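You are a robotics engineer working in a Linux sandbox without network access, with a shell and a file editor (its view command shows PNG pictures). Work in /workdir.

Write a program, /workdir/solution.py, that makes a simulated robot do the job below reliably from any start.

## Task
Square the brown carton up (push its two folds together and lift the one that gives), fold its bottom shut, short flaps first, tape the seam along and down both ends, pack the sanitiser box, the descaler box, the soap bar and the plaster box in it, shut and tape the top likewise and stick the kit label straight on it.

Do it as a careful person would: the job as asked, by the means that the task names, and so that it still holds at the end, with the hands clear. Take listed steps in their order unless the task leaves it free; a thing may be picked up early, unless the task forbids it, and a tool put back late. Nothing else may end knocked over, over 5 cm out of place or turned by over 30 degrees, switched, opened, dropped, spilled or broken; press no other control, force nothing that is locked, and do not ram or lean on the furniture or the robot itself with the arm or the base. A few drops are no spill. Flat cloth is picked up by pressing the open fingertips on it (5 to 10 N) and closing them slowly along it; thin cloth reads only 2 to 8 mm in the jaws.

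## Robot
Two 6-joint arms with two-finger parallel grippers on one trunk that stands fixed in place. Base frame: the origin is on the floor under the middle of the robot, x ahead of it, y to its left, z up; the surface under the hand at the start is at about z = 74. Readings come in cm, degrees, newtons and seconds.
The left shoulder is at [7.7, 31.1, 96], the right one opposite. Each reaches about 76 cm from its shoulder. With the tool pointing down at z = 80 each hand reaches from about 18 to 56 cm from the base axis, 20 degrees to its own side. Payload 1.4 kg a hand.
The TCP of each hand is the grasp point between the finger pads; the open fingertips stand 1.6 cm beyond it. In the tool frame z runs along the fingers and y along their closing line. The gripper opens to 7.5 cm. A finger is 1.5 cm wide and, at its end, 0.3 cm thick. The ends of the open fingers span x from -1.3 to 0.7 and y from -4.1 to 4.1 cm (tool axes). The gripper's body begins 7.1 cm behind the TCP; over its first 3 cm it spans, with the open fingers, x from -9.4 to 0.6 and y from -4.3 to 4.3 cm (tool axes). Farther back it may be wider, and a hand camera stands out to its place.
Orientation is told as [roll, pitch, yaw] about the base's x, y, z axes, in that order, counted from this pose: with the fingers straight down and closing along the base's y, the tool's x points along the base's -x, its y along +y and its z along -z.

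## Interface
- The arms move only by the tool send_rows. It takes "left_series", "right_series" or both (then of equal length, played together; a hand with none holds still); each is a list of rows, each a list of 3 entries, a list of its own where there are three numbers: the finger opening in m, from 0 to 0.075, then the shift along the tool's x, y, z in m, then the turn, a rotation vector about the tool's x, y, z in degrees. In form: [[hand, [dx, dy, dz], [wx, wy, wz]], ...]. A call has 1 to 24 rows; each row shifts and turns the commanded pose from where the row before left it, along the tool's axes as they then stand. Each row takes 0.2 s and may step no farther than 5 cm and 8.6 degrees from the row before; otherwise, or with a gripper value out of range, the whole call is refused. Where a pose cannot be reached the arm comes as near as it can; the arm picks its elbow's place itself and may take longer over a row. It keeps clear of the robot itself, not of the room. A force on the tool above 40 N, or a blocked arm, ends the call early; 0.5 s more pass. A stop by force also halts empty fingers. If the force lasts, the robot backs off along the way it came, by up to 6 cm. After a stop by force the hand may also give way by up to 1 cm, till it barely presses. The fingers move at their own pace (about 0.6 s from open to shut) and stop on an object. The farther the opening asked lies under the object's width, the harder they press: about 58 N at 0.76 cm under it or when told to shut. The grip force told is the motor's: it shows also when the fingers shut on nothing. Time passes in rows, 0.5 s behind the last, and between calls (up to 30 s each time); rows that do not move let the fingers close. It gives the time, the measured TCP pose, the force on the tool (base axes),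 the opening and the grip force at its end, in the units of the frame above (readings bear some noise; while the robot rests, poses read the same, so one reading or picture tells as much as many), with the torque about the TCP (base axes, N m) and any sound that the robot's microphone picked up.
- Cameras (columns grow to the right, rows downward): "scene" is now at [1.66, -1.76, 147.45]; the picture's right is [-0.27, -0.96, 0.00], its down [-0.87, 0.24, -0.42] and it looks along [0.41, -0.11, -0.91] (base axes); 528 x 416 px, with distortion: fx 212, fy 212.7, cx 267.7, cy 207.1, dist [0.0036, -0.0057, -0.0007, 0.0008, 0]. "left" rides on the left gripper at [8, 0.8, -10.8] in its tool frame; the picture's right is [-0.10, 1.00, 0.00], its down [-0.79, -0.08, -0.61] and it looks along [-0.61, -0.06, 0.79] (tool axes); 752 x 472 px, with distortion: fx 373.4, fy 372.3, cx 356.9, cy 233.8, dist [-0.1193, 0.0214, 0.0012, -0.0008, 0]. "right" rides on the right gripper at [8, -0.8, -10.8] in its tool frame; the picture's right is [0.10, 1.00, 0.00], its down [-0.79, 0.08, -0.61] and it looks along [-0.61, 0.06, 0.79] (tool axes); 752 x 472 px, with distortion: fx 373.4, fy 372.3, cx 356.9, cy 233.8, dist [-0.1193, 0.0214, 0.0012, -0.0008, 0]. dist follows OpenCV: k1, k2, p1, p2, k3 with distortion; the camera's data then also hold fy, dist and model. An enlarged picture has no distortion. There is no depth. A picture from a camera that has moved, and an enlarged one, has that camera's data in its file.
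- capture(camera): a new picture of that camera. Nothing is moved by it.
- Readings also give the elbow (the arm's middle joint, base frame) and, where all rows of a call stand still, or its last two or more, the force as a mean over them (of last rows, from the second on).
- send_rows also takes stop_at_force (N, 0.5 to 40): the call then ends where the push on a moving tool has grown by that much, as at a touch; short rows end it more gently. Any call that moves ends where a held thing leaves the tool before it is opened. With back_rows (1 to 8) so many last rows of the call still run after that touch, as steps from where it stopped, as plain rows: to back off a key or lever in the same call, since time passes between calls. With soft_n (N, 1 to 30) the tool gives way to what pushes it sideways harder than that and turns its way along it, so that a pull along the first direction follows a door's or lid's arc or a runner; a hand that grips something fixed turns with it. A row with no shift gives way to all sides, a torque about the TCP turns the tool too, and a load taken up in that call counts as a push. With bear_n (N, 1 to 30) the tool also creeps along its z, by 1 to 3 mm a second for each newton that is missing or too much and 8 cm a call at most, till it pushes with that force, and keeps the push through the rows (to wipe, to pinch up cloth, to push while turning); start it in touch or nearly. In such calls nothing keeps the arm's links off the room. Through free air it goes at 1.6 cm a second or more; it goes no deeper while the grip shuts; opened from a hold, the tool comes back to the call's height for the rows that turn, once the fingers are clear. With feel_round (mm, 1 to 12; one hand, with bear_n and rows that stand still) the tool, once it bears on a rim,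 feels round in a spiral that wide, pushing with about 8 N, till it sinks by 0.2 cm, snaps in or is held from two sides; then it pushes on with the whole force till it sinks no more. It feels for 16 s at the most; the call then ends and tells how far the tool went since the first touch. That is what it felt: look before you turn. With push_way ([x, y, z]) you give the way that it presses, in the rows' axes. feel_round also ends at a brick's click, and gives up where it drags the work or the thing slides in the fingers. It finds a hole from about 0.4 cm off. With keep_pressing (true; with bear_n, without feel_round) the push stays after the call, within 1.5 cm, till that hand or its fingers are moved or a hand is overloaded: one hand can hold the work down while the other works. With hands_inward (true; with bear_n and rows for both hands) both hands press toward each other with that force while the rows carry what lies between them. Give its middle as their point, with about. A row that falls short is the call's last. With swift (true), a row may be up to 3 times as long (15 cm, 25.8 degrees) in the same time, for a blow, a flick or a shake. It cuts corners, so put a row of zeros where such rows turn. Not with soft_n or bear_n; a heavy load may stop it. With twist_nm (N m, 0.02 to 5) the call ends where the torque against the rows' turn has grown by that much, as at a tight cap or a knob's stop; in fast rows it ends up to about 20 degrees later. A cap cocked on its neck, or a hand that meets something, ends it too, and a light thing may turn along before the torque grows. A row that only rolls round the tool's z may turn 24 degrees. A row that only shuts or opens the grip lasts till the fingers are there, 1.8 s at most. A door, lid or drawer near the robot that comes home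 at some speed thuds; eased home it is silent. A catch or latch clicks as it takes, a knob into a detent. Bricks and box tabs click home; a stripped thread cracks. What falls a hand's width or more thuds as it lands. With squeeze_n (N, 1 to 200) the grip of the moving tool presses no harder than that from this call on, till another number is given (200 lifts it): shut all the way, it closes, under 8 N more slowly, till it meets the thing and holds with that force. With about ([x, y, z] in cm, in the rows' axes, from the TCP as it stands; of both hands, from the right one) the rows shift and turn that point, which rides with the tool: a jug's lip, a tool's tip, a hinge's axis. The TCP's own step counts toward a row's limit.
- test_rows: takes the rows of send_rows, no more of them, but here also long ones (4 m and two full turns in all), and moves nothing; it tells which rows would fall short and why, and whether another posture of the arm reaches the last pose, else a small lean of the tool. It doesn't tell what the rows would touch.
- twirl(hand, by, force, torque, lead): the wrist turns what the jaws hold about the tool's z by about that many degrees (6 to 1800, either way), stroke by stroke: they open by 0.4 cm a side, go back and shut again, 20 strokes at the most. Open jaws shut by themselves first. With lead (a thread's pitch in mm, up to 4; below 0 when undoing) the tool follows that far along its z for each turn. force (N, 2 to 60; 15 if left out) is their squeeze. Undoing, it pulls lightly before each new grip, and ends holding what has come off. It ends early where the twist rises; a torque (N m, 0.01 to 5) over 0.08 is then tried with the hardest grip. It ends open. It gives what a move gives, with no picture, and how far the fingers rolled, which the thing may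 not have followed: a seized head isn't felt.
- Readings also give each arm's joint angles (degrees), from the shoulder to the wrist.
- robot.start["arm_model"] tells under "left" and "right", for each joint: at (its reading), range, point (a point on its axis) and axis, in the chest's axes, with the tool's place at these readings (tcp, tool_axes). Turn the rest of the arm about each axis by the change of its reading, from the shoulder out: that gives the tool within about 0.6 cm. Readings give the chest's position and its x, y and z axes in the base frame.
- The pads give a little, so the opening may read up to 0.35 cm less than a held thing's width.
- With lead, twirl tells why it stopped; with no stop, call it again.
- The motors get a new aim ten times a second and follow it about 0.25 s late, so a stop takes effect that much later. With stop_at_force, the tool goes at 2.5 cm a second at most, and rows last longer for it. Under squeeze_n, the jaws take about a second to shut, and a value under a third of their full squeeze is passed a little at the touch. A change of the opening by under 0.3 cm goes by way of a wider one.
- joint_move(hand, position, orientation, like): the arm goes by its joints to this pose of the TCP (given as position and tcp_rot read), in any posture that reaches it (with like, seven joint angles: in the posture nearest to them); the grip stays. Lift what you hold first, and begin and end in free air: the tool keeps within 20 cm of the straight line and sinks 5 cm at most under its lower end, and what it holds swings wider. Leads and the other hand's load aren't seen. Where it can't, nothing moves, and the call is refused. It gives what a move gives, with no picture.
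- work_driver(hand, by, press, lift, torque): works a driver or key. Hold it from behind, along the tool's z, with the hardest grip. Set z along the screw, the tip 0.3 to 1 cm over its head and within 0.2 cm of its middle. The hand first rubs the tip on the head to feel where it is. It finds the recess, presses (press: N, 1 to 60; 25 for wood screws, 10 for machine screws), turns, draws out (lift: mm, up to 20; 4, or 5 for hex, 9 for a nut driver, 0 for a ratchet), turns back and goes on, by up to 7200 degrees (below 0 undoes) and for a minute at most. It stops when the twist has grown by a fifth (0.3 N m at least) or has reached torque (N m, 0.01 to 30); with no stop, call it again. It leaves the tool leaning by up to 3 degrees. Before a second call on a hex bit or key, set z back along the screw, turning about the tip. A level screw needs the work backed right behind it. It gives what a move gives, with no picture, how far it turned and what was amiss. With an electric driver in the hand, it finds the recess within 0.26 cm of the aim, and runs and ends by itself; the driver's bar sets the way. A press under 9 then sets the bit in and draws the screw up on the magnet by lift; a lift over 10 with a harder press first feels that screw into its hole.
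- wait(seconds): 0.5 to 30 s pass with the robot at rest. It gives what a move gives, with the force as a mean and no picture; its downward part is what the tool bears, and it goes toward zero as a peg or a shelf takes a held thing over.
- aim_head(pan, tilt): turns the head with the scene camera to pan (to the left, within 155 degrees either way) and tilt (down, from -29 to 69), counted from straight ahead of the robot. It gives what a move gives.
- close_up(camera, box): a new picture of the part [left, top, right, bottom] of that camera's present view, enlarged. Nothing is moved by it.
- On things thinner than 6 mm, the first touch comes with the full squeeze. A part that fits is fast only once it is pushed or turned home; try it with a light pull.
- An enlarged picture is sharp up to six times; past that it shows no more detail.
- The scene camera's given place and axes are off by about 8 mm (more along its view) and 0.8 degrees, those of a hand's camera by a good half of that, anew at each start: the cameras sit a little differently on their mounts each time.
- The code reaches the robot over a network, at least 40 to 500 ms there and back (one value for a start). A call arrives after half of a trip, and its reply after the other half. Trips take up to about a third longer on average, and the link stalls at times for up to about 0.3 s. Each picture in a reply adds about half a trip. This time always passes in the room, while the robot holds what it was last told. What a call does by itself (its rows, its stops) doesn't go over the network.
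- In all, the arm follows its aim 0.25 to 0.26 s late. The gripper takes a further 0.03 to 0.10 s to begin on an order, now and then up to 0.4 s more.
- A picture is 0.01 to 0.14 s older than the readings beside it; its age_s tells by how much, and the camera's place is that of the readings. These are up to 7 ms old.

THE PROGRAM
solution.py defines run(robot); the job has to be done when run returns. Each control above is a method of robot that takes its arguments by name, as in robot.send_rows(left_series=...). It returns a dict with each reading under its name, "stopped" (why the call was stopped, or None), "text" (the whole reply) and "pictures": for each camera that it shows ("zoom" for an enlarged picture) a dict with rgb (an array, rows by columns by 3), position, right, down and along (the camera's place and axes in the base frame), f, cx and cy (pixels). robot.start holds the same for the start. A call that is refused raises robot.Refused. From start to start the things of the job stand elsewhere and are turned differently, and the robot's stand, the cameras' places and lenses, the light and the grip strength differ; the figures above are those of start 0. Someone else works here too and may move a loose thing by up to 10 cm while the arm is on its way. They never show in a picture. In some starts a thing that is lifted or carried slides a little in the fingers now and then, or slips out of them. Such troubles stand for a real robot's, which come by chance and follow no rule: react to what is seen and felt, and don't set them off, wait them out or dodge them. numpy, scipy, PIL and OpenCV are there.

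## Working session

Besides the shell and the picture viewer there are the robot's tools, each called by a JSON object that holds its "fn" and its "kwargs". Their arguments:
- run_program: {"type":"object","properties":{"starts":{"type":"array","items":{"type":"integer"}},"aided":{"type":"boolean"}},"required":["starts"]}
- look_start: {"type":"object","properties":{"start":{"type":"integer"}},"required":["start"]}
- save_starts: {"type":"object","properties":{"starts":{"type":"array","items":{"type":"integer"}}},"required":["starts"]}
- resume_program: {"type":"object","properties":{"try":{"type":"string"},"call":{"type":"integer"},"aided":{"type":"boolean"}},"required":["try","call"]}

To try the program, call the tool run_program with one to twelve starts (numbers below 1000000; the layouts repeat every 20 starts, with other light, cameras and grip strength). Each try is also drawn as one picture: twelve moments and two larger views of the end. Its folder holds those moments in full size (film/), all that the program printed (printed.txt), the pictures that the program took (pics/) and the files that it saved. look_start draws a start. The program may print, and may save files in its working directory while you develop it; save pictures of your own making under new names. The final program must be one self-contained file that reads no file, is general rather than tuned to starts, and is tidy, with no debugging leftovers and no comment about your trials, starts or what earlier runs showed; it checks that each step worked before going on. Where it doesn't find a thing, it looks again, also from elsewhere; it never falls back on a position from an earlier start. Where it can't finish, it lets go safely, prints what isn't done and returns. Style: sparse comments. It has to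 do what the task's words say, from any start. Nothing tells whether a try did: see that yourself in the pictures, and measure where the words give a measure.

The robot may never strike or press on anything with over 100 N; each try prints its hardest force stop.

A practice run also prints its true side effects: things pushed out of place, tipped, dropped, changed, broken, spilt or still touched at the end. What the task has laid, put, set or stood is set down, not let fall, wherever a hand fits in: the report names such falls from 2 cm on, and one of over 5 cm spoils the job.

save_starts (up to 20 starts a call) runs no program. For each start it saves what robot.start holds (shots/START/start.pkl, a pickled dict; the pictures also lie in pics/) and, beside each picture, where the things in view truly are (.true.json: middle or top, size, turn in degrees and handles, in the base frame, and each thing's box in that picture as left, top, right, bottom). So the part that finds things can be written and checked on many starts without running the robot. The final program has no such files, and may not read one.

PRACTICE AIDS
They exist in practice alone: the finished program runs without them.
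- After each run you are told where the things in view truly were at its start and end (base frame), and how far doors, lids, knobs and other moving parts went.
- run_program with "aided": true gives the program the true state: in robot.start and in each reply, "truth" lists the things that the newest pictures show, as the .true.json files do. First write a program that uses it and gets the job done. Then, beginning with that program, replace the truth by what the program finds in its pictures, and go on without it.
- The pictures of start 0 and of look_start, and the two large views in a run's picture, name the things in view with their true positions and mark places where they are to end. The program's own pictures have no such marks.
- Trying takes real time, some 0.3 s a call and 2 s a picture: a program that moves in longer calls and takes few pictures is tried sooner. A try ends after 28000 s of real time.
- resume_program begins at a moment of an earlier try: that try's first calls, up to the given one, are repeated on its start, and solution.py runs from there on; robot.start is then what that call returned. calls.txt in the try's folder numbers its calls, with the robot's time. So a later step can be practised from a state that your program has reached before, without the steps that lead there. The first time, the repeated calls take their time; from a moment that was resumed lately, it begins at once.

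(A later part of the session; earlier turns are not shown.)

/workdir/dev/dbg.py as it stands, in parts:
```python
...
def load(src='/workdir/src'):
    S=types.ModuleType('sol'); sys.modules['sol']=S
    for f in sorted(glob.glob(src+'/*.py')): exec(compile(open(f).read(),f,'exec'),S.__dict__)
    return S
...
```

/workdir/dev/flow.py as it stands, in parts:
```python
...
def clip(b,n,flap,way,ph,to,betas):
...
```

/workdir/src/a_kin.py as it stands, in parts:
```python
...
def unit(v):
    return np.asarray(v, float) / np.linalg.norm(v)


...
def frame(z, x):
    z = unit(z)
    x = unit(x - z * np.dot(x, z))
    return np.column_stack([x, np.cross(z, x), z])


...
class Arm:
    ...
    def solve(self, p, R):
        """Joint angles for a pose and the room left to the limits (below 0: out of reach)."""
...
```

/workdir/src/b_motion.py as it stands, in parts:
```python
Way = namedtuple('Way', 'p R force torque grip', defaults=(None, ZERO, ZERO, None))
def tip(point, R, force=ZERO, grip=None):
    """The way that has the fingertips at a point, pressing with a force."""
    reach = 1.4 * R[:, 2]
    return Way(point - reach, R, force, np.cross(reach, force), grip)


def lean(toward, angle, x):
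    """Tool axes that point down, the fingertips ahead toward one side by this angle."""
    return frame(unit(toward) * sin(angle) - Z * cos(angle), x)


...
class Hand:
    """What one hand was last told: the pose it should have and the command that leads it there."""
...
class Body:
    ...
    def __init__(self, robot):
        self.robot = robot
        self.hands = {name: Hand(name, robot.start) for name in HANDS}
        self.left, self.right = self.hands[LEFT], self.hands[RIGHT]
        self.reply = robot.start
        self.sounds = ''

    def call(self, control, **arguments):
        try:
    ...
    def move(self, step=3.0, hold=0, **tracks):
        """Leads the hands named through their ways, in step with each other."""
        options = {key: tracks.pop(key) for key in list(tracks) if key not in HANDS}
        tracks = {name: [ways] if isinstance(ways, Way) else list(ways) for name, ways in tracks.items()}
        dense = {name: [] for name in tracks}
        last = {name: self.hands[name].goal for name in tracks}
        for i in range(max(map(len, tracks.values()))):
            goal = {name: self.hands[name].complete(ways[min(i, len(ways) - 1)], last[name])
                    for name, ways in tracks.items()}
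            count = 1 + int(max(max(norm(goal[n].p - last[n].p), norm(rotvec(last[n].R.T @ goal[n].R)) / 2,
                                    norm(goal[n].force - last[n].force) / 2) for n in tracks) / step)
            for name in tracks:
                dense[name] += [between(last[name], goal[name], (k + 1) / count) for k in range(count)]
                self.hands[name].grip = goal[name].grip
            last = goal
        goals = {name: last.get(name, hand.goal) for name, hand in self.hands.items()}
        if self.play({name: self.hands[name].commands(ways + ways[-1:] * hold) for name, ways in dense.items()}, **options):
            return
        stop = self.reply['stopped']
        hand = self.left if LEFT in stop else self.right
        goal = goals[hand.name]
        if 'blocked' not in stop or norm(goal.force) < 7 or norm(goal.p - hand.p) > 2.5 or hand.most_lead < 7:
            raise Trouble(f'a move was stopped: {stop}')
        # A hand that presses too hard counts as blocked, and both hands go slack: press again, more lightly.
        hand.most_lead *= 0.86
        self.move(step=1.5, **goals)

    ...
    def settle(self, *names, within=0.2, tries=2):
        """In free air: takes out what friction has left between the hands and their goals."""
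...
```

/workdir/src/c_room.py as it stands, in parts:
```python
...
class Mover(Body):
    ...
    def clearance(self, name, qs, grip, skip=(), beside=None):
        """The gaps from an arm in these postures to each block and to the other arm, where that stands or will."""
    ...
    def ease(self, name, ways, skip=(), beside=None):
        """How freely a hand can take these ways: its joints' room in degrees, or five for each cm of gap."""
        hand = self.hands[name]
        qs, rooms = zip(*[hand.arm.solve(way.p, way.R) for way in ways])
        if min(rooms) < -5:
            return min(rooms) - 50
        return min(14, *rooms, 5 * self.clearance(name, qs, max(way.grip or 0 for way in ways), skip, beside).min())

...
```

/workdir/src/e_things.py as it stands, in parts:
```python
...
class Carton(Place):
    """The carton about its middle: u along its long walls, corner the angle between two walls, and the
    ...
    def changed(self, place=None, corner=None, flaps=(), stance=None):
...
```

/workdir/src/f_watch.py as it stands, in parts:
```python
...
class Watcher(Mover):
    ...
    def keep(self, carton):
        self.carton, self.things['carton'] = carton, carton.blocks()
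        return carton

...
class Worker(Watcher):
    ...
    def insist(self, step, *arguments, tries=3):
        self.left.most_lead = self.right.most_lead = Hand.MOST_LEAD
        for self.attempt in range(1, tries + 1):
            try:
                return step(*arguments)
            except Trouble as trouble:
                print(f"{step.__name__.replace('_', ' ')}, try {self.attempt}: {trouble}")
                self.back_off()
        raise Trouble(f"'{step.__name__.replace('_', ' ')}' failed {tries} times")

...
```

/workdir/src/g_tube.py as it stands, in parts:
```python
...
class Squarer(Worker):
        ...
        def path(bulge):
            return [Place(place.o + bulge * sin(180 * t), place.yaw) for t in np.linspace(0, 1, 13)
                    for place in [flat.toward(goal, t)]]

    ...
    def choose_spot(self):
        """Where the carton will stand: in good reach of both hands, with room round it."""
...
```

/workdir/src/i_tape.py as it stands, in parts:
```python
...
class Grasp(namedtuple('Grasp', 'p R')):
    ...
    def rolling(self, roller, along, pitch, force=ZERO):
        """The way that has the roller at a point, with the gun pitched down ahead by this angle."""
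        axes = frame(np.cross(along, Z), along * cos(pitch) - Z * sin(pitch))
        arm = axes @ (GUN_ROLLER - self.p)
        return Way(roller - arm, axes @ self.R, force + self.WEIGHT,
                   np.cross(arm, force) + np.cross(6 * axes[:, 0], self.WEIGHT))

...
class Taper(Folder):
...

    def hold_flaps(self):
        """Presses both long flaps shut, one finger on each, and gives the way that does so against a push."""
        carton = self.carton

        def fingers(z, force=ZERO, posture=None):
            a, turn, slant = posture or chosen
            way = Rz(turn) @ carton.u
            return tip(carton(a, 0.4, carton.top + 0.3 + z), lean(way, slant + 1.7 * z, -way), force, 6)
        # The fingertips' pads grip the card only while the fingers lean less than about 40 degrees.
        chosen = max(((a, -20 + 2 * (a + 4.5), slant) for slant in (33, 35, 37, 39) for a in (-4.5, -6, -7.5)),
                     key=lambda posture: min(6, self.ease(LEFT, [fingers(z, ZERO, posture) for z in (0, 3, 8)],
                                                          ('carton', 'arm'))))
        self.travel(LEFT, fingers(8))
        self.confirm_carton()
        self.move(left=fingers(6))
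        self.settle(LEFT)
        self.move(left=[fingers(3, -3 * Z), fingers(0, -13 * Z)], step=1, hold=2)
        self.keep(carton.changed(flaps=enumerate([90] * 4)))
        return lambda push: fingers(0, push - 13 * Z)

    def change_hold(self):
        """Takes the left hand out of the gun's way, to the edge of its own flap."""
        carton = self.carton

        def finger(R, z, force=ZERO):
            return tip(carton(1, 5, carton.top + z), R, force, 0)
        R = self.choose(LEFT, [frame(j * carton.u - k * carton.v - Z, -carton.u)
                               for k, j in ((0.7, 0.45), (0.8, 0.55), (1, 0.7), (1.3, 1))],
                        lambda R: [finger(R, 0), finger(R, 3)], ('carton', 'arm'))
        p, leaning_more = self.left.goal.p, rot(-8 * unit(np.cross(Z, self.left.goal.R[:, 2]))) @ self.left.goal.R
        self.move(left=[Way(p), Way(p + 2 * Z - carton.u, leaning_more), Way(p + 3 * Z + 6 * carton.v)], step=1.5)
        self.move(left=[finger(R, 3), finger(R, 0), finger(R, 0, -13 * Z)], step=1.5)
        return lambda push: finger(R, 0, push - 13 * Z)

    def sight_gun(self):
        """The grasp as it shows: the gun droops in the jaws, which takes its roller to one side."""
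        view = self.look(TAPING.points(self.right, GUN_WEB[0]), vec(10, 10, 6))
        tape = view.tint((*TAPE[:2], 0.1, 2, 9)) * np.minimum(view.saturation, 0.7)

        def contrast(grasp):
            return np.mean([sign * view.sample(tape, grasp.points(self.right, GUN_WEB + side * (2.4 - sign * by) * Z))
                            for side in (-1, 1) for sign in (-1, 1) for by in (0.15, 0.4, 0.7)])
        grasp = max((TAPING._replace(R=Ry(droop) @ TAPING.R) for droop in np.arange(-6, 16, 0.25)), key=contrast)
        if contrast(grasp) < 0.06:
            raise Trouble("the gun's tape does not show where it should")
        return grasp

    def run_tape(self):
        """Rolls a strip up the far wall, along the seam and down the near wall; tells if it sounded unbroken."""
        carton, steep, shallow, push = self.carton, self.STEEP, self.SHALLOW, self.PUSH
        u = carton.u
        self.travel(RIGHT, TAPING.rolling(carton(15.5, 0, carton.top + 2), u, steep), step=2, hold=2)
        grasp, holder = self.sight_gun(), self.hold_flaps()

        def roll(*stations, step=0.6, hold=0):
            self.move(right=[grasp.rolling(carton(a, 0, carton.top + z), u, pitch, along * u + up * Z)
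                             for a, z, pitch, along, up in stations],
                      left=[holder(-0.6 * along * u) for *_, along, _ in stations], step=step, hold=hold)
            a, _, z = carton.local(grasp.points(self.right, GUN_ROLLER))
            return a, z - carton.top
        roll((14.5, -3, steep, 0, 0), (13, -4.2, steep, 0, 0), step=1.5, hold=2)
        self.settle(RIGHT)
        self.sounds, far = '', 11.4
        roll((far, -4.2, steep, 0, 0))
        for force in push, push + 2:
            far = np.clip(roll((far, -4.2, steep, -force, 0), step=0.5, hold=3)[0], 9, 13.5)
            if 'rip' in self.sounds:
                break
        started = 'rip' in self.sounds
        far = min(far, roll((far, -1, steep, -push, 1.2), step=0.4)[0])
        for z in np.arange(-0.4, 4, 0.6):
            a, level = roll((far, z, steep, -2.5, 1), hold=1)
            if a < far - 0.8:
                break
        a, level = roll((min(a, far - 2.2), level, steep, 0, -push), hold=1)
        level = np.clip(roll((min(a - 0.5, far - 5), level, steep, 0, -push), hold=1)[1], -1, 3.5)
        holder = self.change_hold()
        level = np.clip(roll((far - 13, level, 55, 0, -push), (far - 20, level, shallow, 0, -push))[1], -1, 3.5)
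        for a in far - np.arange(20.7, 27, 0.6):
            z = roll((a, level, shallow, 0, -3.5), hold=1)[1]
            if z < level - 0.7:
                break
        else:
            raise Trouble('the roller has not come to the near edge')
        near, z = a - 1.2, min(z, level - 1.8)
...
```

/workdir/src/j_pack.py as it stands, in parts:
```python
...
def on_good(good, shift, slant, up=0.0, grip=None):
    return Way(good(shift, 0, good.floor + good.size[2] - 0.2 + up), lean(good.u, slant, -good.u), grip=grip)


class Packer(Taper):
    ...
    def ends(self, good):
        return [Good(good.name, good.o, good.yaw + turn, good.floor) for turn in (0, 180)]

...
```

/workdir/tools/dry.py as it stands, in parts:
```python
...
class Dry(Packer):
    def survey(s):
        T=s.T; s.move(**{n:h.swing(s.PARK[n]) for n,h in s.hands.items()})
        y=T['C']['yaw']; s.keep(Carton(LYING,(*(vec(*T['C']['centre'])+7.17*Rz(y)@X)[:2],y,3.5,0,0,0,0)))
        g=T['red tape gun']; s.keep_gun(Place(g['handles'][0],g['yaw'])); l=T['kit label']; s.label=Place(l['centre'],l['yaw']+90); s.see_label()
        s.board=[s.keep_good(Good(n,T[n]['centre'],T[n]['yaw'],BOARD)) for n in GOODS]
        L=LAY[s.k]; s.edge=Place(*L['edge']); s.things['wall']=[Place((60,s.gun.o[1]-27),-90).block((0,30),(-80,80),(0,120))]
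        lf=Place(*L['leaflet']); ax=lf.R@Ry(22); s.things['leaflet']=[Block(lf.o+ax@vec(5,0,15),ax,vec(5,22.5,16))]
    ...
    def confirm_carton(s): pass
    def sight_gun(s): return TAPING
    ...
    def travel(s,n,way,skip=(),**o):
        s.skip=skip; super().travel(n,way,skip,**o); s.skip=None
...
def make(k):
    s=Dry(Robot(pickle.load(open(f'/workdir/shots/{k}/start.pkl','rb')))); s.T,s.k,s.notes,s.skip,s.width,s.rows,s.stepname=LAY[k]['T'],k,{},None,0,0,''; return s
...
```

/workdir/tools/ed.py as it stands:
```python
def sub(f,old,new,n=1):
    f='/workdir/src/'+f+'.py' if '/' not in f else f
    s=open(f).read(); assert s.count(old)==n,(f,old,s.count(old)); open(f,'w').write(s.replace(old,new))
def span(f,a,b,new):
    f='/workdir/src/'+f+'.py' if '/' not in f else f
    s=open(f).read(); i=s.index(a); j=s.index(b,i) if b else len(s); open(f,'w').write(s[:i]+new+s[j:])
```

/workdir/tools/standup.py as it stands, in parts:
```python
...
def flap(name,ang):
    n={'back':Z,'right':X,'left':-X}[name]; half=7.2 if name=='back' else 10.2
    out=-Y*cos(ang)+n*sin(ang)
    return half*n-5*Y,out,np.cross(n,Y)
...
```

```bash
cd /workdir
PYTHONPATH=tools python - <<'E'
from ed import *
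f='src/i_tape.py'
span(f,"    def hold_flaps(self):","    def sight_gun(self):",'''    def hold_flaps(self):
        """Presses both long flaps shut, one finger on each."""
        carton = self.carton

        def fingers(posture, z, force=0.0):
            a, slant = posture
            way = Rz(2 * a - 11) @ carton.u
            return tip(carton(a, 0.4, carton.top + 0.3 + z), lean(way, slant + 1.7 * z, -way), -force * Z, 6)
        # The fingertips' pads grip the card only while the fingers lean less than about 40 degrees.
        posture = max(itertools.product((-7, -6, -7.8, -5), (33, 35, 37, 39)), key=lambda posture: min(
            5, self.ease(LEFT, [fingers(posture, z) for z in (0, 3, 8)], ('carton', 'arm'))))
        self.travel(LEFT, fingers(posture, 8))
        self.confirm_carton()
        self.move(left=fingers(posture, 6))
        self.settle(LEFT)
        self.move(left=[fingers(posture, 3, 3), fingers(posture, 0, 13)], step=1, hold=2)
        self.keep(carton.changed(flaps=enumerate([90] * 4)))

    def change_hold(self):
        """Takes the left hand out of the gun's way, to the edge of its own flap."""
        carton = self.carton

        def finger(posture, z, force=0.0):
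            a, ahead, across = posture
            R = frame(ahead * carton.u - (across + 0.03 * z) * carton.v - Z, -carton.u)
            return tip(carton(a, 5, carton.top + z), R, -force * Z, 0)
        posture = max([(a, *slant) for slant in ((0.45, 0.62), (0.55, 0.62), (0.6, 0.75), (0.8, 1)) for a in (-2, -4, -6)],
                      key=lambda posture: min(5, self.ease(LEFT, [finger(posture, z) for z in (0, 3)], ('carton', 'arm'))))
        p, leaning_more = self.left.goal.p, rot(-8 * unit(np.cross(Z, self.left.goal.R[:, 2]))) @ self.left.goal.R
        self.move(left=[Way(p), Way(p + 2 * Z - carton.u, leaning_more), Way(p + 3 * Z + 6 * carton.v)], step=1.5)
        self.left.most_lead = Hand.MOST_LEAD
        self.move(left=[finger(posture, 3), finger(posture, 0), finger(posture, 0, 12.5)], step=1.5, hold=1)

''')
sub(f,"""        grasp, holder = self.sight_gun(), self.hold_flaps()
""","""        grasp = self.sight_gun()
        self.hold_flaps()
""")
sub(f,"""                             for a, z, pitch, along, up in stations],
                      left=[holder(-0.6 * along * u) for *_, along, _ in stations], step=step, hold=hold)""","""                             for a, z, pitch, along, up in stations], step=step, hold=hold)""")
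span(f,"        self.sounds, far = '', 11.4","        far = min(far, roll(",'''        self.sounds = ''
        far = np.clip(roll((11.4, -4.2, steep, 0, 0), (11.4, -4.2, steep, -push, 0), step=0.5, hold=3)[0], 9, 13.5)
''')
sub(f,"""        a, level = roll((min(a, far - 2.2), level""","""        started = 'rip' in self.sounds
        a, level = roll((min(a, far - 2.2), level""")
sub(f,"holder = self.change_hold()","self.change_hold()")
sub('src/b_motion.py',"hand.most_lead < 7:","hand.most_lead < 5:")
sub('src/f_watch.py',"""        self.left.most_lead = self.right.most_lead = Hand.MOST_LEAD
        for self.attempt in range(1, tries + 1):
""","""        for self.attempt in range(1, tries + 1):
            self.left.most_lead = self.right.most_lead = Hand.MOST_LEAD
""")
E
sed -n '/def run_tape/,/return unbroken/p' src/i_tape.py; cat tools/dry.py; cat tools/dryall.sh
```

```text
    def run_tape(self):
        """Rolls a strip up the far wall, along the seam and down the near wall; tells if it sounded unbroken."""
        carton, steep, shallow, push = self.carton, self.STEEP, self.SHALLOW, self.PUSH
        u = carton.u
        self.travel(RIGHT, TAPING.rolling(carton(15.5, 0, carton.top + 2), u, steep), step=2, hold=2)
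        grasp = self.sight_gun()
        self.hold_flaps()

        def roll(*stations, step=0.6, hold=0):
            self.move(right=[grasp.rolling(carton(a, 0, carton.top + z), u, pitch, along * u + up * Z)
                             for a, z, pitch, along, up in stations], step=step, hold=hold)
            a, _, z = carton.local(grasp.points(self.right, GUN_ROLLER))
            return a, z - carton.top
        roll((14.5, -3, steep, 0, 0), (13, -4.2, steep, 0, 0), step=1.5, hold=2)
        self.settle(RIGHT)
        self.sounds = ''
        far = np.clip(roll((11.4, -4.2, steep, 0, 0), (11.4, -4.2, steep, -push, 0), step=0.5, hold=3)[0], 9, 13.5)
        far = min(far, roll((far, -1, steep, -push, 1.2), step=0.4)[0])
        for z in np.arange(-0.4, 4, 0.6):
            a, level = roll((far, z, steep, -2.5, 1), hold=1)
            if a < far - 0.8:
                break
        started = 'rip' in self.sounds
        a, level = roll((min(a, far - 2.2), level, steep, 0, -push), hold=1)
        level = np.clip(roll((min(a - 0.5, far - 5), level, steep, 0, -push), hold=1)[1], -1, 3.5)
        self.change_hold()
        level = np.clip(roll((far - 13, level, 55, 0, -push), (far - 20, level, shallow, 0, -push))[1], -1, 3.5)
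        for a in far - np.arange(20.7, 27, 0.6):
            z = roll((a, level, shallow, 0, -3.5), hold=1)[1]
            if z < level - 0.7:
                break
        else:
            raise Trouble('the roller has not come to the near edge')
        near, z = a - 1.2, min(z, level - 1.8)
        near = roll((near, z, shallow, 2, -1), (near, z, shallow, push, 0), hold=2)[0]
        roll((near, level - 6, shallow, push, -1.2), step=0.4, hold=2)
        unbroken = started and 'snap' not in self.sounds
        roll((near, level - 6, shallow + 10, push, -1.2), hold=1)
        roll((near - 2, level - 5, shallow + 6, 0, 0), (near - 3, 5, 60, 0, 0), step=1)
        return unbroken
# dry.py starts... : runs the whole plan with ideal arms and true places; prints tight spots
import sys,pickle,os,json,glob,time,traceback,numpy as np
sys.path.insert(0,'/workdir/dev'); import dbg
S=dbg.load(); globals().update({k:v for k,v in S.__dict__.items() if not k.startswith('__')})
LAY=pickle.load(open('/workdir/dev/layouts.pkl','rb')); LAST=int(os.environ.get('LAST',99)); FIRST=int(os.environ.get('FIRST',0))
class Robot:
    Refused=RuntimeError
    def __init__(s,st): s.start=st
    def send_rows(s,left_series=None,right_series=None,**k):
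        for g,d,w in (left_series or [])+(right_series or []): assert norm(d)<=.05 and norm(w)<=8.6 and 0<=g<=.075,(g,d,w)
        return dict(text='',stopped=None)
    def __getattr__(s,n): return lambda **k:dict(text='')
points=Grasp.points
class Dry(Packer):
    def survey(s):
        T=s.T; s.move(**{n:h.swing(s.PARK[n]) for n,h in s.hands.items()})
        y=T['C']['yaw']; s.keep(Carton(LYING,(*(vec(*T['C']['centre'])+7.17*Rz(y)@X)[:2],y,3.5,0,0,0,0)))
        g=T['red tape gun']; s.keep_gun(Place(g['handles'][0],g['yaw'])); l=T['kit label']; s.label=Place(l['centre'],l['yaw']+90); s.see_label()
        s.board=[s.keep_good(Good(n,T[n]['centre'],T[n]['yaw'],BOARD)) for n in GOODS]
        L=LAY[s.k]; s.edge=Place(*L['edge']); s.things['wall']=[Place((60,s.gun.o[1]-27),-90).block((0,30),(-80,80),(0,120))]
        lf=Place(*L['leaflet']); ax=lf.R@Ry(22); s.things['leaflet']=[Block(lf.o+ax@vec(5,0,15),ax,vec(5,22.5,16))]
    def seek(s,what,find,half,last=None,views=()): return last
    def see_carton(s,*guesses,flaps=(),corners=(),by_tape=0):
        c=s.carton
        if s.stepname=='crack': c=c.changed(flaps={PORT:-25})
        return s.keep(c)
    def refit(s,c,flaps=()): return s.keep(c)
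    def confirm(s,*a): pass
    def grip_card(s,*n): s.move(hold=3,**{k:s.hands[k].goal._replace(grip=0) for k in n})
    def touch(s,n,way,force=6): s.move(**{n:raised(way,1.2)}); return True
    def confirm_carton(s): pass
    def sight_gun(s): return TAPING
    def seam_taped(s): s.attempt=3; return True
    def packed(s,n): return n not in s.things
    def take_good(s,n,good,*g): s.width=good.size[1]; super().take_good(n,good,*g)
    def take_gun(s,*a): s.width=2.17; super().take_gun(*a)
    def travel(s,n,way,skip=(),**o):
        s.skip=skip; super().travel(n,way,skip,**o); s.skip=None
    def play(s,plans,**o):
        super().play(plans,**o); s.rows+=len(next(iter(plans.values())))
        for n,pl in plans.items():
            h=s.hands[n]; w=pl[-1][0]; h.p,h.R=w.p,w.R; h.q=h.arm.solve(w.p,w.R)[0]; h.opening=max(w.grip,s.width if w.grip==0 and (len(s.loads[n]) or any(f.name.startswith("take") for f in traceback.extract_stack(limit=5)) or h.opening>1 and sys._getframe(2).f_code.co_name.startswith(('take','go'))) else 0)
            if any(f.name=='roll' for f in traceback.extract_stack(limit=6)) and s.carton.local(points(TAPING,h,GUN_ROLLER))[0]<-11.5: h.p=h.p-Z
            if n==RIGHT and any(f.name=='roll' for f in traceback.extract_stack(limit=6)) and s.carton.local(points(TAPING,h,GUN_ROLLER))[2]>s.carton.top+1 and w.force@s.carton.u<-1: h.p=h.p-2*s.carton.u
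            qs,rooms=zip(*[h.arm.solve(e[0].p,e[0].R) for e in pl]); by=[f.name for f in traceback.extract_stack() if '/src/' in f.filename and f.name not in('move','go','play','insist','set_grip','both','roll')][-2:] or ['']
            def note(what,v): key=(s.stepname,'/'.join(b for b in by if b!=s.stepname),n[0],what); s.notes[key]=min(v,s.notes.get(key,99))
            if min(rooms)<1: note('room',min(rooms))
            keys=[k for k,b in s.things.items() for _ in b]+['arm']; g=s.clearance(n,qs,max(w.grip,h.opening))
            for k,v in zip(keys,g):
                trav=s.skip is not None and k not in s.skip
                if k=='stand' and v<0 or k=='arm' and v<-2.5 and len(plans)==1 or k not in('stand','arm') and v<((1.5 if k=='carton' else .5) if trav else -9 if k in('carton','table') or by[-1].startswith(('take','put','stick')) and k not in('wall','leaflet') else .3): note(k,v)
        return True
def make(k):
    s=Dry(Robot(pickle.load(open(f'/workdir/shots/{k}/start.pkl','rb')))); s.T,s.k,s.notes,s.skip,s.width,s.rows,s.stepname=LAY[k]['T'],k,{},None,0,0,''; return s
def one(k):
    s=make(k); t0=time.time(); slides=[]; miss=0
    rel=[]; pg=s.put_good; s.put_good=lambda n,g,*a:(rel.append(f'{n[0]}{a[1]}:{g.o[0]:.0f},{g.o[1]:.0f}'),pg(n,g,*a))
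    sl=s.slide; s.slide=lambda g:(slides.append((g.o[:2].round().tolist(),g.yaw)),sl(g))
    for i,step in enumerate([x for _,p in plan(s) for x in p][:LAST+1]):
        s.stepname=step[0].__name__
        if i==FIRST: s.notes={}
        try: step[0](*step[1:])
        except Trouble as t: print(k,'TROUBLE',i,s.stepname,t,[f.name for f in traceback.extract_tb(t.__traceback__)][1:-2]); break
    print(k,'spot',s.spot.o[:2],round(s.spot.yaw),'slides',len(slides),slides[:1],*rel,f'{time.time()-t0:.0f}s',*(['guessed',miss] if miss else []))
    if s.notes: print('    ','; '.join(f"{' '.join(filter(None,key))} {v:.1f}" for key,v in s.notes.items()))
if __name__=='__main__':
    for k in sys.argv[1:]: one(int(k))
#!/bin/bash
cd /workdir; python tools/dry.py 0 1 2 3 4 5 6 7 8 9 > /tmp/o1 2>&1 & python tools/dry.py 10 11 12 13 14 15 16 17 18 19 > /tmp/o2 2>&1; wait; cat /tmp/o1 /tmp/o2
```

```bash
cd /workdir; time tools/dryall.sh | cut -c1-330; python - <<'E'
import pickle,numpy as np
L=pickle.load(open('dev/layouts.pkl','rb'))
for k in range(20):
    T=L[k]['T']; r=lambda v:[round(x) for x in v[:2]]
    print(k,'edge',r(L[k]['edge'][0]),'leaf',r(L[k]['leaflet'][0]),'board',r(T['stores board']['centre']),round(T['stores board']['yaw']),'label',r(T['kit label']['centre']),round(T['kit label']['yaw']+90),'gun',r(T['red tape gun']['handles'][0]),round(T['red tape gun']['yaw']))
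E
```

```text
0 spot [ 43. -18.] -25 slides 1 [([46.0, -20.0], -90.0)] r40:40,-34 r20:40,-34 r30:37,-34 22s
     crack travel r carton 1.1; start_near_flap fold/travel l stand -0.1
1 TROUBLE 22 stick_label the left hand cannot reach [ 36. -28.  94.] ['stick_label', 'travel', 'travel']
1 spot [ 42. -27.] -31 slides 1 [([44.0, -28.0], -100.0)] l0:34,11 l30:31,11 r10:28,-37 r-30:28,-37 22s
     crack travel r carton 1.1; turn_over carry l feeder -2.3; pack take_good/travel l carton 0.9; pack put_good/travel r carton -0.0
2 spot [ 43. -18.] -25 slides 0 [] l0:37,2 l0:37,2 l0:37,2 l0:37,2 17s
     crack travel r carton 1.1; start_near_flap fold/travel l stand -0.1
3 spot [ 43. -18.] -25 slides 1 [([50.0, -20.0], -90.0)] r30:43,-37 l0:44,6 r30:43,-37 l30:44,6 r20:43,-37 l0:44,6 r20:43,-37 20s
     crack travel r carton 1.1; pack take_good/travel r carton 1.3; start_near_flap fold/travel l stand -0.1
4 TROUBLE 13 pack the right hand cannot reach [46. 12. 86.] ['pack', 'take_good', 'take_good', 'travel', 'travel']
4 spot [ 42. -18.] -25 slides 1 [([49.0, -22.0], -90.0)] 8s
     crack travel r carton 1.1
5 spot [ 39. -18.] -25 slides 1 [([45.0, -20.0], -100.0)] l0:40,-1 r20:40,-1 r40:31,-31 r10:31,-31 20s
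     crack travel r carton 1.1; turn_over carry l feeder -0.2; start_near_flap fold/travel l stand -4.0; start_near_flap fold/travel l carton -0.1; start_near_flap fold l stand -4.5; start_near_flap fold/press l stand -2.2
6 spot [ 43. -18.] -25 slides 1 [([46.0, -20.0], -90.0)] l0:46,2 r20:46,-1 r40:46,-1 r10:46,-1 18s
     crack travel r carton 1.1; start_near_flap fold/travel l stand -0.1
7 spot [ 43. -25.] -30 slides 1 [([45.0, -26.0], -95.0)] l10:35,12 l10:35,0 26s
     crack travel r carton 1.1; turn_over carry l feeder -0.9
8 spot [ 43. -18.] -25 slides 1 [([46.0, -18.0], -90.0)] l0:30,16 r30:46,-1 l0:40,-1 18s
     crack travel r carton 1.1; start_near_flap fold/travel l stand -0.1
9 TROUBLE 13 pack the right hand cannot reach [48. 10. 86.] ['pack', 'take_good', 'take_good', 'travel', 'travel']
9 spot [ 42. -19.] -26 slides 1 [([48.0, -22.0], -90.0)] 8s
     crack travel r carton 1.1
10 spot [ 43. -18.] -25 slides 1 [([46.0, -14.0], -90.0)] l-10:43,5 l-10:43,5 l0:34,5 l0:34,5 21s
     crack travel r carton 1.1; start_near_flap fold/travel l stand -0.1
11 spot [ 40. -19.] -26 slides 1 [([45.0, -12.0], -85.0)] l0:28,11 l0:28,11 l0:31,11 l0:31,11 23s
     crack travel r carton 1.1; start_near_flap fold/travel l stand -2.9; start_near_flap fold l stand -1.3
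12 spot [ 39. -25.] -30 slides 1 [([46.0, -20.0], -90.0)] r40:37,-43 r20:37,-43 19s
     crack travel r carton 1.1; start_near_flap fold/travel l stand -2.3; start_near_flap fold l stand -0.8
13 spot [ 44. -22.] -28 slides 1 [([47.0, -24.0], -90.0)] r10:34,-34 r40:34,-34 16s
     crack travel r carton 1.1
14 spot [ 40. -18.] -25 slides 1 [([45.0, -18.0], -80.0)] r40:43,-1 r40:40,-1 r10:40,-1 20s
     crack travel r carton 1.1; start_near_flap fold/travel l stand -3.4; start_near_flap fold l stand -1.5; stick_label travel l carton -0.7
15 spot [ 43. -18.] -25 slides 2 [([46.0, -14.0], -90.0)] l0:37,5 l0:37,5 l0:31,5 l0:31,5 21s
     crack travel r carton 1.1; start_near_flap fold/travel l stand -0.1
16 spot [ 42. -21.] -27 slides 1 [([46.0, -24.0], -90.0)] l10:30,3 14s
     crack travel r carton 1.1; turn_over carry l feeder -2.3; start_near_flap fold/travel l stand -0.4
17 spot [ 42. -18.] -25 slides 1 [([46.0, -24.0], -100.0)] r-30:31,-31 l10:43,-1 r40:34,-31 17s
     crack travel r carton 1.1; pack put_good/travel r carton 1.0; start_near_flap fold/travel l stand -1.1; stick_label travel l carton -0.9
18 spot [ 42. -18.] -25 slides 1 [([46.0, -20.0], -90.0)] l0:34,5 l0:34,5 l10:37,5 l0:31,2 16s
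     crack travel r carton 1.1; turn_over carry l feeder -2.2; turn_over park/travel l feeder 0.3; start_near_flap fold/travel l stand -1.1
19 spot [ 43. -18.] -25 slides 2 [([45.0, -14.0], -90.0)] l0:37,2 l0:31,2 l0:28,2 l0:28,2 19s
     crack travel r carton 1.1; turn_over carry l feeder -2.3; start_near_flap fold/travel l stand -0.1
0 edge [27, -21] leaf [71, -29] board [40, 12] -93 label [57, 12] -23 gun [38, -56] -20
1 edge [19, 0] leaf [57, -37] board [27, -4] -177 label [44, -2] -7 gun [25, -62] 8
2 edge [27, -14] leaf [68, -14] board [42, 21] 77 label [58, 16] 13 gun [38, -47] 8
3 edge [34, -23] leaf [77, -23] board [48, 13] 96 label [63, 10] 0 gun [45, -54] 0
4 edge [32, -26] leaf [76, -21] board [44, 10] -86 label [61, 15] -14 gun [42, -56] -19
5 edge [22, -27] leaf [58, -22] board [32, 18] -87 label [50, 8] -14 gun [27, -64] 5
6 edge [22, -15] leaf [63, -19] board [33, 18] -91 label [55, 15] -30 gun [37, -53] -4
7 edge [19, 0] leaf [61, -28] board [31, 6] -90 label [48, 5] 0 gun [30, -59] 0
8 edge [22, -13] leaf [64, -18] board [35, 21] 76 label [52, 15] -7 gun [35, -48] -17
9 edge [32, -25] leaf [74, -22] board [45, 9] -90 label [61, 14] -11 gun [45, -59] 1
10 edge [22, -17] leaf [68, -20] board [38, 26] -89 label [53, 12] 21 gun [37, -48] 1
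11 edge [19, 0] leaf [58, -16] board [32, 35] 95 label [50, 19] -17 gun [28, -44] 3
12 edge [26, -30] leaf [68, -29] board [45, 2] -90 label [59, 5] 5 gun [40, -64] 3
13 edge [22, -25] leaf [65, -26] board [38, 7] 94 label [58, 8] -19 gun [37, -58] -6
14 edge [19, 0] leaf [60, -27] board [29, 18] -103 label [50, 9] 34 gun [28, -56] -1
15 edge [22, -9] leaf [63, -14] board [34, 24] -92 label [57, 21] -29 gun [37, -48] 5
16 edge [24, -25] leaf [60, -36] board [32, 10] 108 label [48, 2] -5 gun [32, -63] 23
17 edge [22, -23] leaf [64, -31] board [39, 14] 2 label [56, -1] -8 gun [36, -69] 9
18 edge [19, 0] leaf [60, -30] board [31, 25] 118 label [48, 12] 4 gun [29, -52] -9
19 edge [19, 0] leaf [61, -12] board [31, 24] -106 label [48, 11] -9 gun [32, -49] 11
real	3m6.178s
user	6m0.749s
sys	0m2.987s
```

```bash
cd /workdir; cat > /tmp/t1.py <<'E'
import sys; sys.path.insert(0,'/workdir/tools')
from dry import *
for k in 4,9,3:
    s=make(k); s.survey(); s.choose_spot(); s.keep(Carton(UPRIGHT,(*s.spot.o[:2],s.spot.yaw,90,-72,0,0,0)))
    keys=[k for k,b in s.things.items() for _ in b]+['arm']
    for n in list(GOODS)[:1]:
        g=s.goods[n]; print(k,n,g.o,g.yaw)
        for end in s.ends(g):
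            for sl in range(-40,41,20):
                ws=[on_good(end,0,sl,up,7) for up in (0,7)]; qs,rooms=zip(*[s.left.arm.solve(w.p,w.R) for w in ws])
                c=s.clearance(LEFT,qs,7); c=[(round(v,1),kk) for v,kk in zip(c,keys) if kk not in('table',n)]
                print('  ',round(end.yaw),sl,np.round(rooms),qs[0].round(),min(c))
E
python /tmp/t1.py
```

```text
4 sanitiser box [48.2 16.5 74. ] -89.0
   -89 -40 [-12. -20.] [ 33.  91.  14. 100. 122. -49.] (np.float64(-0.5), 'descaler box')
   -89 -20 [13.  8.] [ 29.  64.  58.  68. 107. -59.] (np.float64(1.8), 'soap bar')
   -89 0 [27. 21.] [ 23.  52.  75.  53.  90. -66.] (np.float64(1.8), 'soap bar')
   -89 20 [38. 31.] [ 16.  45.  86.  42.  71. -72.] (np.float64(1.8), 'soap bar')
   -89 40 [40. 39.] [  8.  44.  93.  35.  51. -78.] (np.float64(1.8), 'soap bar')
   91 -40 [28. 28.] [-1. 52. 92. 35. 50. 90.] (np.float64(1.5), 'soap bar')
   91 -20 [22. 22.] [ 5. 47. 92. 39. 70. 96.] (np.float64(1.8), 'soap bar')
   91 0 [15. 15.] [ 12.  46.  87.  47.  90. 103.] (np.float64(1.8), 'soap bar')
   91 20 [6. 6.] [ 20.  51.  76.  60. 109. 112.] (np.float64(1.8), 'soap bar')
   91 40 [-6. -6.] [ 26.  63.  57.  81. 125. 124.] (np.float64(1.8), 'soap bar')
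9 sanitiser box [49.6 14.8 74. ] -93.0
   -93 -40 [-11. -18.] [ 34.  91.  14.  99. 123. -52.] (np.float64(-1.0), 'plaster box')
   -93 -20 [8. 4.] [ 30.  69.  49.  72. 108. -61.] (np.float64(1.9), 'soap bar')
   -93 0 [20. 15.] [ 24.  56.  68.  56.  90. -69.] (np.float64(1.9), 'soap bar')
   -93 20 [30. 24.] [ 17.  50.  78.  47.  71. -75.] (np.float64(1.9), 'soap bar')
   -93 40 [36. 30.] [ 10.  49.  84.  41.  50. -81.] (np.float64(1.9), 'soap bar')
   87 -40 [30. 30.] [ 1. 57. 83. 41. 50. 88.] (np.float64(1.5), 'soap bar')
   87 -20 [24. 24.] [ 7. 51. 83. 44. 70. 94.] (np.float64(1.9), 'soap bar')
   87 0 [17. 17.] [ 14.  50.  79.  51.  90. 101.] (np.float64(1.9), 'soap bar')
   87 20 [9. 9.] [ 21.  55.  68.  63. 109. 109.] (np.float64(1.9), 'soap bar')
   87 40 [-3. -9.] [ 27.  68.  48.  84. 126. 121.] (np.float64(1.9), 'soap bar')
3 sanitiser box [43.9  6.3 74. ] 93.0
   93 -40 [6. 6.] [ 15.  45. 110.  11.  52. 112.] (np.float64(-0.6), 'descaler box')
   93 -20 [3. 3.] [ 20.  41. 102.  28.  72. 115.] (np.float64(1.9), 'soap bar')
   93 0 [-2. -2.] [ 27.  44.  89.  46.  90. 120.] (np.float64(1.9), 'soap bar')
   93 20 [-10. -10.] [ 34.  54.  70.  68. 106. 128.] (np.float64(1.9), 'soap bar')
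   93 40 [-22. -30.] [ 39.  77.  31. 101. 119. 140.] (np.float64(0.5), 'carton')
   273 -40 [-19. -25.] [ 44.  92.  14. 106. 116. -35.] (np.float64(-1.2), 'carton')
   273 -20 [  1. -14.] [ 41.  77.  32.  85. 104. -44.] (np.float64(1.1), 'carton')
   273 0 [21. 15.] [ 36.  55.  69.  56.  90. -51.] (np.float64(1.9), 'soap bar')
   273 20 [41. 34.] [ 30.  44.  89.  36.  73. -55.] (np.float64(1.9), 'soap bar')
   273 40 [53. 52.] [ 24.  39. 103.  17.  55. -57.] (np.float64(1.9), 'soap bar')
```

```bash
cd /workdir; cat > /tmp/t2.py <<'E'
import sys; sys.path.insert(0,'/workdir/tools')
from dry import *
for k in 1,16,18,19,0:
    s=make(k); s.survey(); s.choose_spot(); c=s.keep(Carton(INVERTED,(*s.spot.o[:2],s.spot.yaw,90,90,90,90,90)))
    keys=[k for k,b in s.things.items() for _ in b]+['arm']; arm=s.left.arm
    def way(slant,z,roll,gap):
        point,inward=c(0,7.35+gap,z),-c.v; R=frame(inward+slant[0]*c.u-slant[1]*Z,-X)
        for _ in range(4): R=R@Rz(arm.side*(roll-arm.solve(point-1.4*R[:,2],R)[0][5]))
        return tip(point,R,ZERO,0)
    print(k,s.spot.o[:2])
    for sl in s.SLANTS+((0.5,0.7),(0.7,0.3),(1.1,0.4)):
        out=[]
        for z,roll in (11,-93),(18.5,-45),(18.5,0),(18.5,45),(6,93),(8.7,93):
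            ws=[way(sl,z,roll,g) for g in (0,4)]; qs,rooms=zip(*[arm.solve(w.p,w.R) for w in ws])
            cl=min((round(v,1),kk[:4]) for v,kk in zip(s.clearance(LEFT,qs,0),keys) if kk not in('carton','arm'))
            out.append(f'{min(rooms):3.0f} {cl[0]:4.1f}{cl[1][0]}')
        print('  ',f'{str(sl):12}',' | '.join(out))
E
python /tmp/t2.py; grep -h -A14 "turn_over call" runs/107_start{3,6,10}/log.txt | grep -v "^ *[0-9]* [LR] " | cut -c1-150 | grep -v "settle\|splay\|refit\|press"
```

```text
1 [ 42. -27.]
   (0, 0.55)    -23  0.3f | -43  6.8f | -49  8.8f | -43  5.3f | -28 -5.6f | -27 -3.8f
   (0.25, 0.5)   12  3.6f |  -9  7.2f | -19  9.2f | -18  8.5f |  -6 -4.0f |  -6 -3.0f
   (0.4, 0.4)    25  3.0f |  14  6.2f |   2  7.2f |  -1  7.8l |   5 -3.6f |   6 -2.3f
   (0.5, 0.3)    25  1.7f |  29  5.2f |  17  5.1f |  11  8.7l |  11 -3.5f |  13 -2.9f
   (0.25, 0.9)   -2  6.2f | -25 10.1f | -32  9.7f | -29  9.6f | -11 -3.7f | -11 -1.5f
   (0.8, 0.6)    25  3.3f |  28  8.1f |  18  7.8f |  16 10.9f |  23 -3.7f |  24 -2.6f
   (0.8, 1.2)    21  6.6f |  -0 12.6f |  -8 12.7f |  -5 11.0l |  13 -2.3f |  12  0.4f
   (1.4, 1.4)    25  5.7f |  15 12.3f |   8 11.6f |  11 13.2l |  25 -1.9f |  25  0.8f
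   (0.5, 0.7)    25  5.0f |   5  9.4f |  -5 10.4f |  -5  9.3l |   8 -2.9f |   8 -2.5f
   (0.7, 0.3)    25  1.2f |  39  5.4f |  28  4.5f |  23  8.7f |  20 -3.7f |  22 -2.7f
   (1.1, 0.4)    25  1.3f |  46  6.2f |  38  4.8f |  35  8.8f |  25 -3.8f |  25 -3.0f
16 [ 42. -21.]
   (0, 0.55)     -5  0.9f | -25  8.1f | -30  9.6f | -24  5.8f |  -8 -6.1f |  -8 -3.9f
   (0.25, 0.5)   25  1.9f |   9  7.6f |  -0 10.6f |   0  8.8f |  13 -6.8f |  14 -4.4f
   (0.4, 0.4)    25  2.3f |  31  6.2f |  21  8.0f |  18  9.7f |  24 -7.2f |  25 -4.8f
   (0.5, 0.3)    25  1.7f |  32  5.2f |  30  5.8f |  29  9.1f |  25 -6.9f |  25 -4.8f
   (0.25, 0.9)   17  5.5f |  -6 11.6f | -13 10.7f | -10 10.6f |   9 -4.1f |   9 -1.4f
   (0.8, 0.6)    25  3.9f |  47  8.0f |  38  9.3f |  36 10.9f |  25 -5.4f |  25 -2.7f
   (0.8, 1.2)    25  6.0f |  19 12.2f |  11 12.1f |  14 12.1f |  25 -2.4f |  25  0.3f
   (1.4, 1.4)    25  5.9f |  34 12.1f |  28 12.1f |  30 12.1f |  25 -1.9f |  25  0.8f
   (0.5, 0.7)    25  4.9f |  24  9.4f |  14 11.8f |  14 11.7f |  25 -5.2f |  25 -2.5f
   (0.7, 0.3)    25  1.6f |  42  5.4f |  39  5.5f |  37  9.2f |  25 -6.8f |  25 -4.1f
   (1.1, 0.4)    25  2.7f |  53  6.2f |  55  6.9f |  52  9.7f |  25 -5.8f |  25 -3.1f
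18 [ 42. -18.]
   (0, 0.55)      5  1.1f | -16  8.7f | -21 10.5f | -15  6.7f |   1 -1.9f |   2 -0.9f
   (0.25, 0.5)   25  1.9f |  18  7.7f |   9 11.3f |  10  9.8f |  23 -2.5f |  24 -0.2f
   (0.4, 0.4)    25  2.2f |  30  6.2f |  29  8.6f |  27 10.3f |  25 -3.0f |  25 -0.3f
   (0.5, 0.3)    25  2.4f |  32  5.2f |  30  6.3f |  28  9.7f |  25 -3.6f |  25 -0.9f
   (0.25, 0.9)   25  5.5f |   3 12.0f |  -4 14.5f |   0 11.8f |  19 -1.0f |  19 -0.6f
   (0.8, 0.6)    25  5.1f |  51  8.0f |  47 10.0f |  45 11.4f |  25 -1.0f |  25 -0.7f
   (0.8, 1.2)    25  8.4f |  29 12.7f |  21 15.1f |  23 14.3f |  25 -1.2f |  25  0.4f
   (1.4, 1.4)    25  9.2f |  43 12.7f |  37 14.5f |  40 14.3f |  25 -1.3f |  25  0.8f
   (0.5, 0.7)    25  4.9f |  33  9.4f |  23 12.3f |  24 12.2f |  25 -0.7f |  25 -0.7f
   (0.7, 0.3)    25  3.2f |  41  5.4f |  39  6.2f |  36  9.8f |  25 -3.3f |  25 -0.6f
   (1.1, 0.4)    25  4.3f |  50  6.2f |  54  7.8f |  51 10.3f |  25 -1.9f |  25 -0.7f
19 [ 43. -18.]
   (0, 0.55)      0  1.0f | -20  8.4f | -25  7.5l | -19  5.7l |  -2 -2.4f |  -2 -2.4f
   (0.25, 0.5)   25  1.8f |  14  7.6f |   5  8.8l |   6  6.5l |  19 -2.5f |  20 -2.0f
   (0.4, 0.4)    25  2.1f |  30  6.2f |  26  7.7f |  24  8.1l |  25 -3.1f |  25 -1.7f
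   (0.5, 0.3)    25  2.3f |  31  5.2f |  29  5.5f |  28  8.9l |  25 -3.6f |  25 -1.4f
   (0.25, 0.9)   23  5.4f |  -1 11.9f |  -7 10.8l |  -3  8.5l |  16 -2.6f |  16 -1.0f
   (0.8, 0.6)    25  4.8f |  50  8.0f |  44  8.8f |  42 11.2f |  25 -2.4f |  25 -2.4f
   (0.8, 1.2)    25  8.0f |  25 12.6f |  18 14.0f |  20 11.9l |  25 -2.4f |  25  0.3f
   (1.4, 1.4)    25  7.8f |  41 12.3f |  34 13.0f |  37 13.9f |  25 -2.0f |  25  0.7f
   (0.5, 0.7)    25  4.8f |  29  9.4f |  20 11.4f |  20  9.5l |  25 -2.4f |  25 -2.4f
   (0.7, 0.3)    25  2.8f |  41  5.3f |  38  5.0f |  36  9.5f |  25 -3.3f |  25 -1.8f
   (1.1, 0.4)    25  3.8f |  51  6.2f |  54  6.0f |  51 10.0f |  25 -2.4f |  25 -2.3f
0 [ 43. -18.]
   (0, 0.55)      0  1.0f | -20 10.4f | -25 11.2f | -19  6.6f |  -2 -1.7f |  -2  0.7f
   (0.25, 0.5)   25  1.8f |  14  8.2f |   5 12.6f |   6  9.1f |  19 -2.0f |  20  0.4f
   (0.4, 0.4)    25  2.1f |  30  6.6f |  26 11.1d |  24 10.5f |  25 -2.2f |  25 -0.2f
   (0.5, 0.3)    25  2.3f |  31  5.5f |  29  8.9d |  28 10.5f |  25 -1.9f |  25 -0.5f
   (0.25, 0.9)   23  5.4f |  -1 12.6f |  -7 14.6f |  -3 11.3f |  16  0.9f |  16  1.3f
   (0.8, 0.6)    25  5.1f |  50  9.3f |  44 11.7d |  42 12.7f |  25  0.5d |  25  1.1f
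   (0.8, 1.2)    25  8.4f |  25 13.9f |  18 16.7d |  20 14.9f |  25  1.4f |  25  2.5f
   (1.4, 1.4)    25  9.3d |  41 14.5f |  34 15.3p |  37 15.9f |  25  2.1d |  25  3.7f
   (0.5, 0.7)    25  4.8f |  29 10.2f |  20 14.4f |  20 12.0f |  25  0.5f |  25  1.0f
   (0.7, 0.3)    25  3.1f |  41  6.1f |  38  8.3d |  36 10.9f |  25 -0.5d |  25  0.8f
   (1.1, 0.4)    25  4.8f |  51  8.2f |  54  8.6d |  51 12.1f |  25 -0.7d |  25  1.2f
== 11 turn_over call 371 t 806
   see#69 inv [ 38 -17 -10  89  90  90  90  90] m=0.97 err [-0.2 -0.  -0.1] 0.0 88.8 [90, 90, 90, 90]
   see#71 upr [ 41 -18 -18  91   0   0   0   0] m=0.96 err [-0.3 -0.1 -0. ] -0.2 88.7 [0, -1, 0, 1]
   see#72 upr [ 41 -18 -17  90  44   0   1   0] m=0.97 err [-0.3 -0.1 -0. ] -0.6 88.7 [0, -1, 0, 1]
   see#75 upr [ 42 -17 -20  90  38   0   2   0] m=0.97 err [-0.3 -0.2 -0. ] -0.3 88.7 [-35, -1, 2, 1]
    429 left hand out of reach, approached as far as the arm can: row 2 (row 2: joint 4 at its end (1 is at the shoulder); short by 0.5 cm and 1.0 deg
   see#76 upr [ 42 -17 -19  90  37   0   2   0] m=0.97 err [-0.4 -0.2 -0. ] -0.4 88.7 [-35, -1, 2, 1]
   see#79 upr [ 42 -17 -22  91  35   0   1   0] m=0.97 err [-0.4 -0.2 -0. ] -0.3 88.7 [-31, -1, 0, 1]
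--
== 11 turn_over call 343 t 726
   see#65 inv [ 42 -18 -13  88  90  90  90  90] m=0.97 err [-0.2 -0.1 -0.1] 0.1 88.0 [90, 90, 90, 90]
   see#67 fac [ 45 -18 -26 100   0   0   0   0] m=0.94 err [ 0.1 -0.1 -0.5] 0.5 88.0 [0, 1, None, 90]
   see#69 fac [ 45 -19 -35  99   0   0   0   0] m=0.96 err [ 0.4  0.1 -0.4] 0.1 87.9 [0, 1, None, 90]
!! turn over, try 1: the carton has not turned over
   see#71 fac [ 45 -19 -31 104   0   0   0   0] m=0.95 err [ 0.5  0.2 -0.6] -0.5 87.5 [0, 4, None, 90]
   see#73 upr [ 44 -18 -38  93   0   0   0   0] m=0.94 err [-0.2  0.1  0. ] 0.1 87.5 [0, 6, 0, 1]
   see#74 upr [ 44 -18 -38  93  32   0   0   0] m=0.95 err [-0.3  0.1  0. ] -0.0 87.5 [0, 6, 0, 1]
   see#76 upr [ 43 -18 -22  93  34   0   0   0] m=0.94 err [-0.3 -0.1  0.1] -0.3 87.5 [0, 3, 0, 1]
   see#79 upr [ 44 -18 -22  93  28   0   1   0] m=0.94 err [-0.3 -0.1  0.1] -0.0 87.5 [-34, 3, 0, 1]
--
== 11 turn_over call 357 t 788
   see#68 inv [ 42 -19 -16  90  90  90  90  90] m=0.97 err [-0.2  0.1 -0.1] 0.3 89.5 [90, 90, 90, 90]
   STOP 369 stopped in row 3 (left hand): the arm was blocked (hand on something outside); the command
!! turn over, try 1: a move was stopped: stopped in row 3 (left hand): the arm was blocked (hand on something outside); the commanded pose is now the 
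   see#70 inv [ 42 -15   5  90  90  90  90  90] m=0.97 err [-0.2  0.1 -0.1] 0.4 89.5 [90, 90, 90, 90]
   STOP 396 stopped in row 13 (left hand): the arm was blocked (hand on something outside); the comman
!! turn over, try 2: a move was stopped: stopped in row 13 (left hand): the arm was blocked (hand on something outside); the commanded pose is now the
   see#72 fac [ 41 -14  14  90   0   0   0   0] m=0.98 err [-0.2  0.1 -0. ] 75.8 89.5 [1, 0, 0, 0]
   see#74 fac [ 42 -17 -34  90   0   0   0   0] m=0.96 err [-0.2 -0.1 -0.1] 78.7 89.4 [None, None, 0, 1]
   see#76 upr [ 44 -18 -32  90   0   0   0   0] m=0.95 err [-0.3  0.1  0.1] 0.3 89.4 [1, 1, 0, 1]
```

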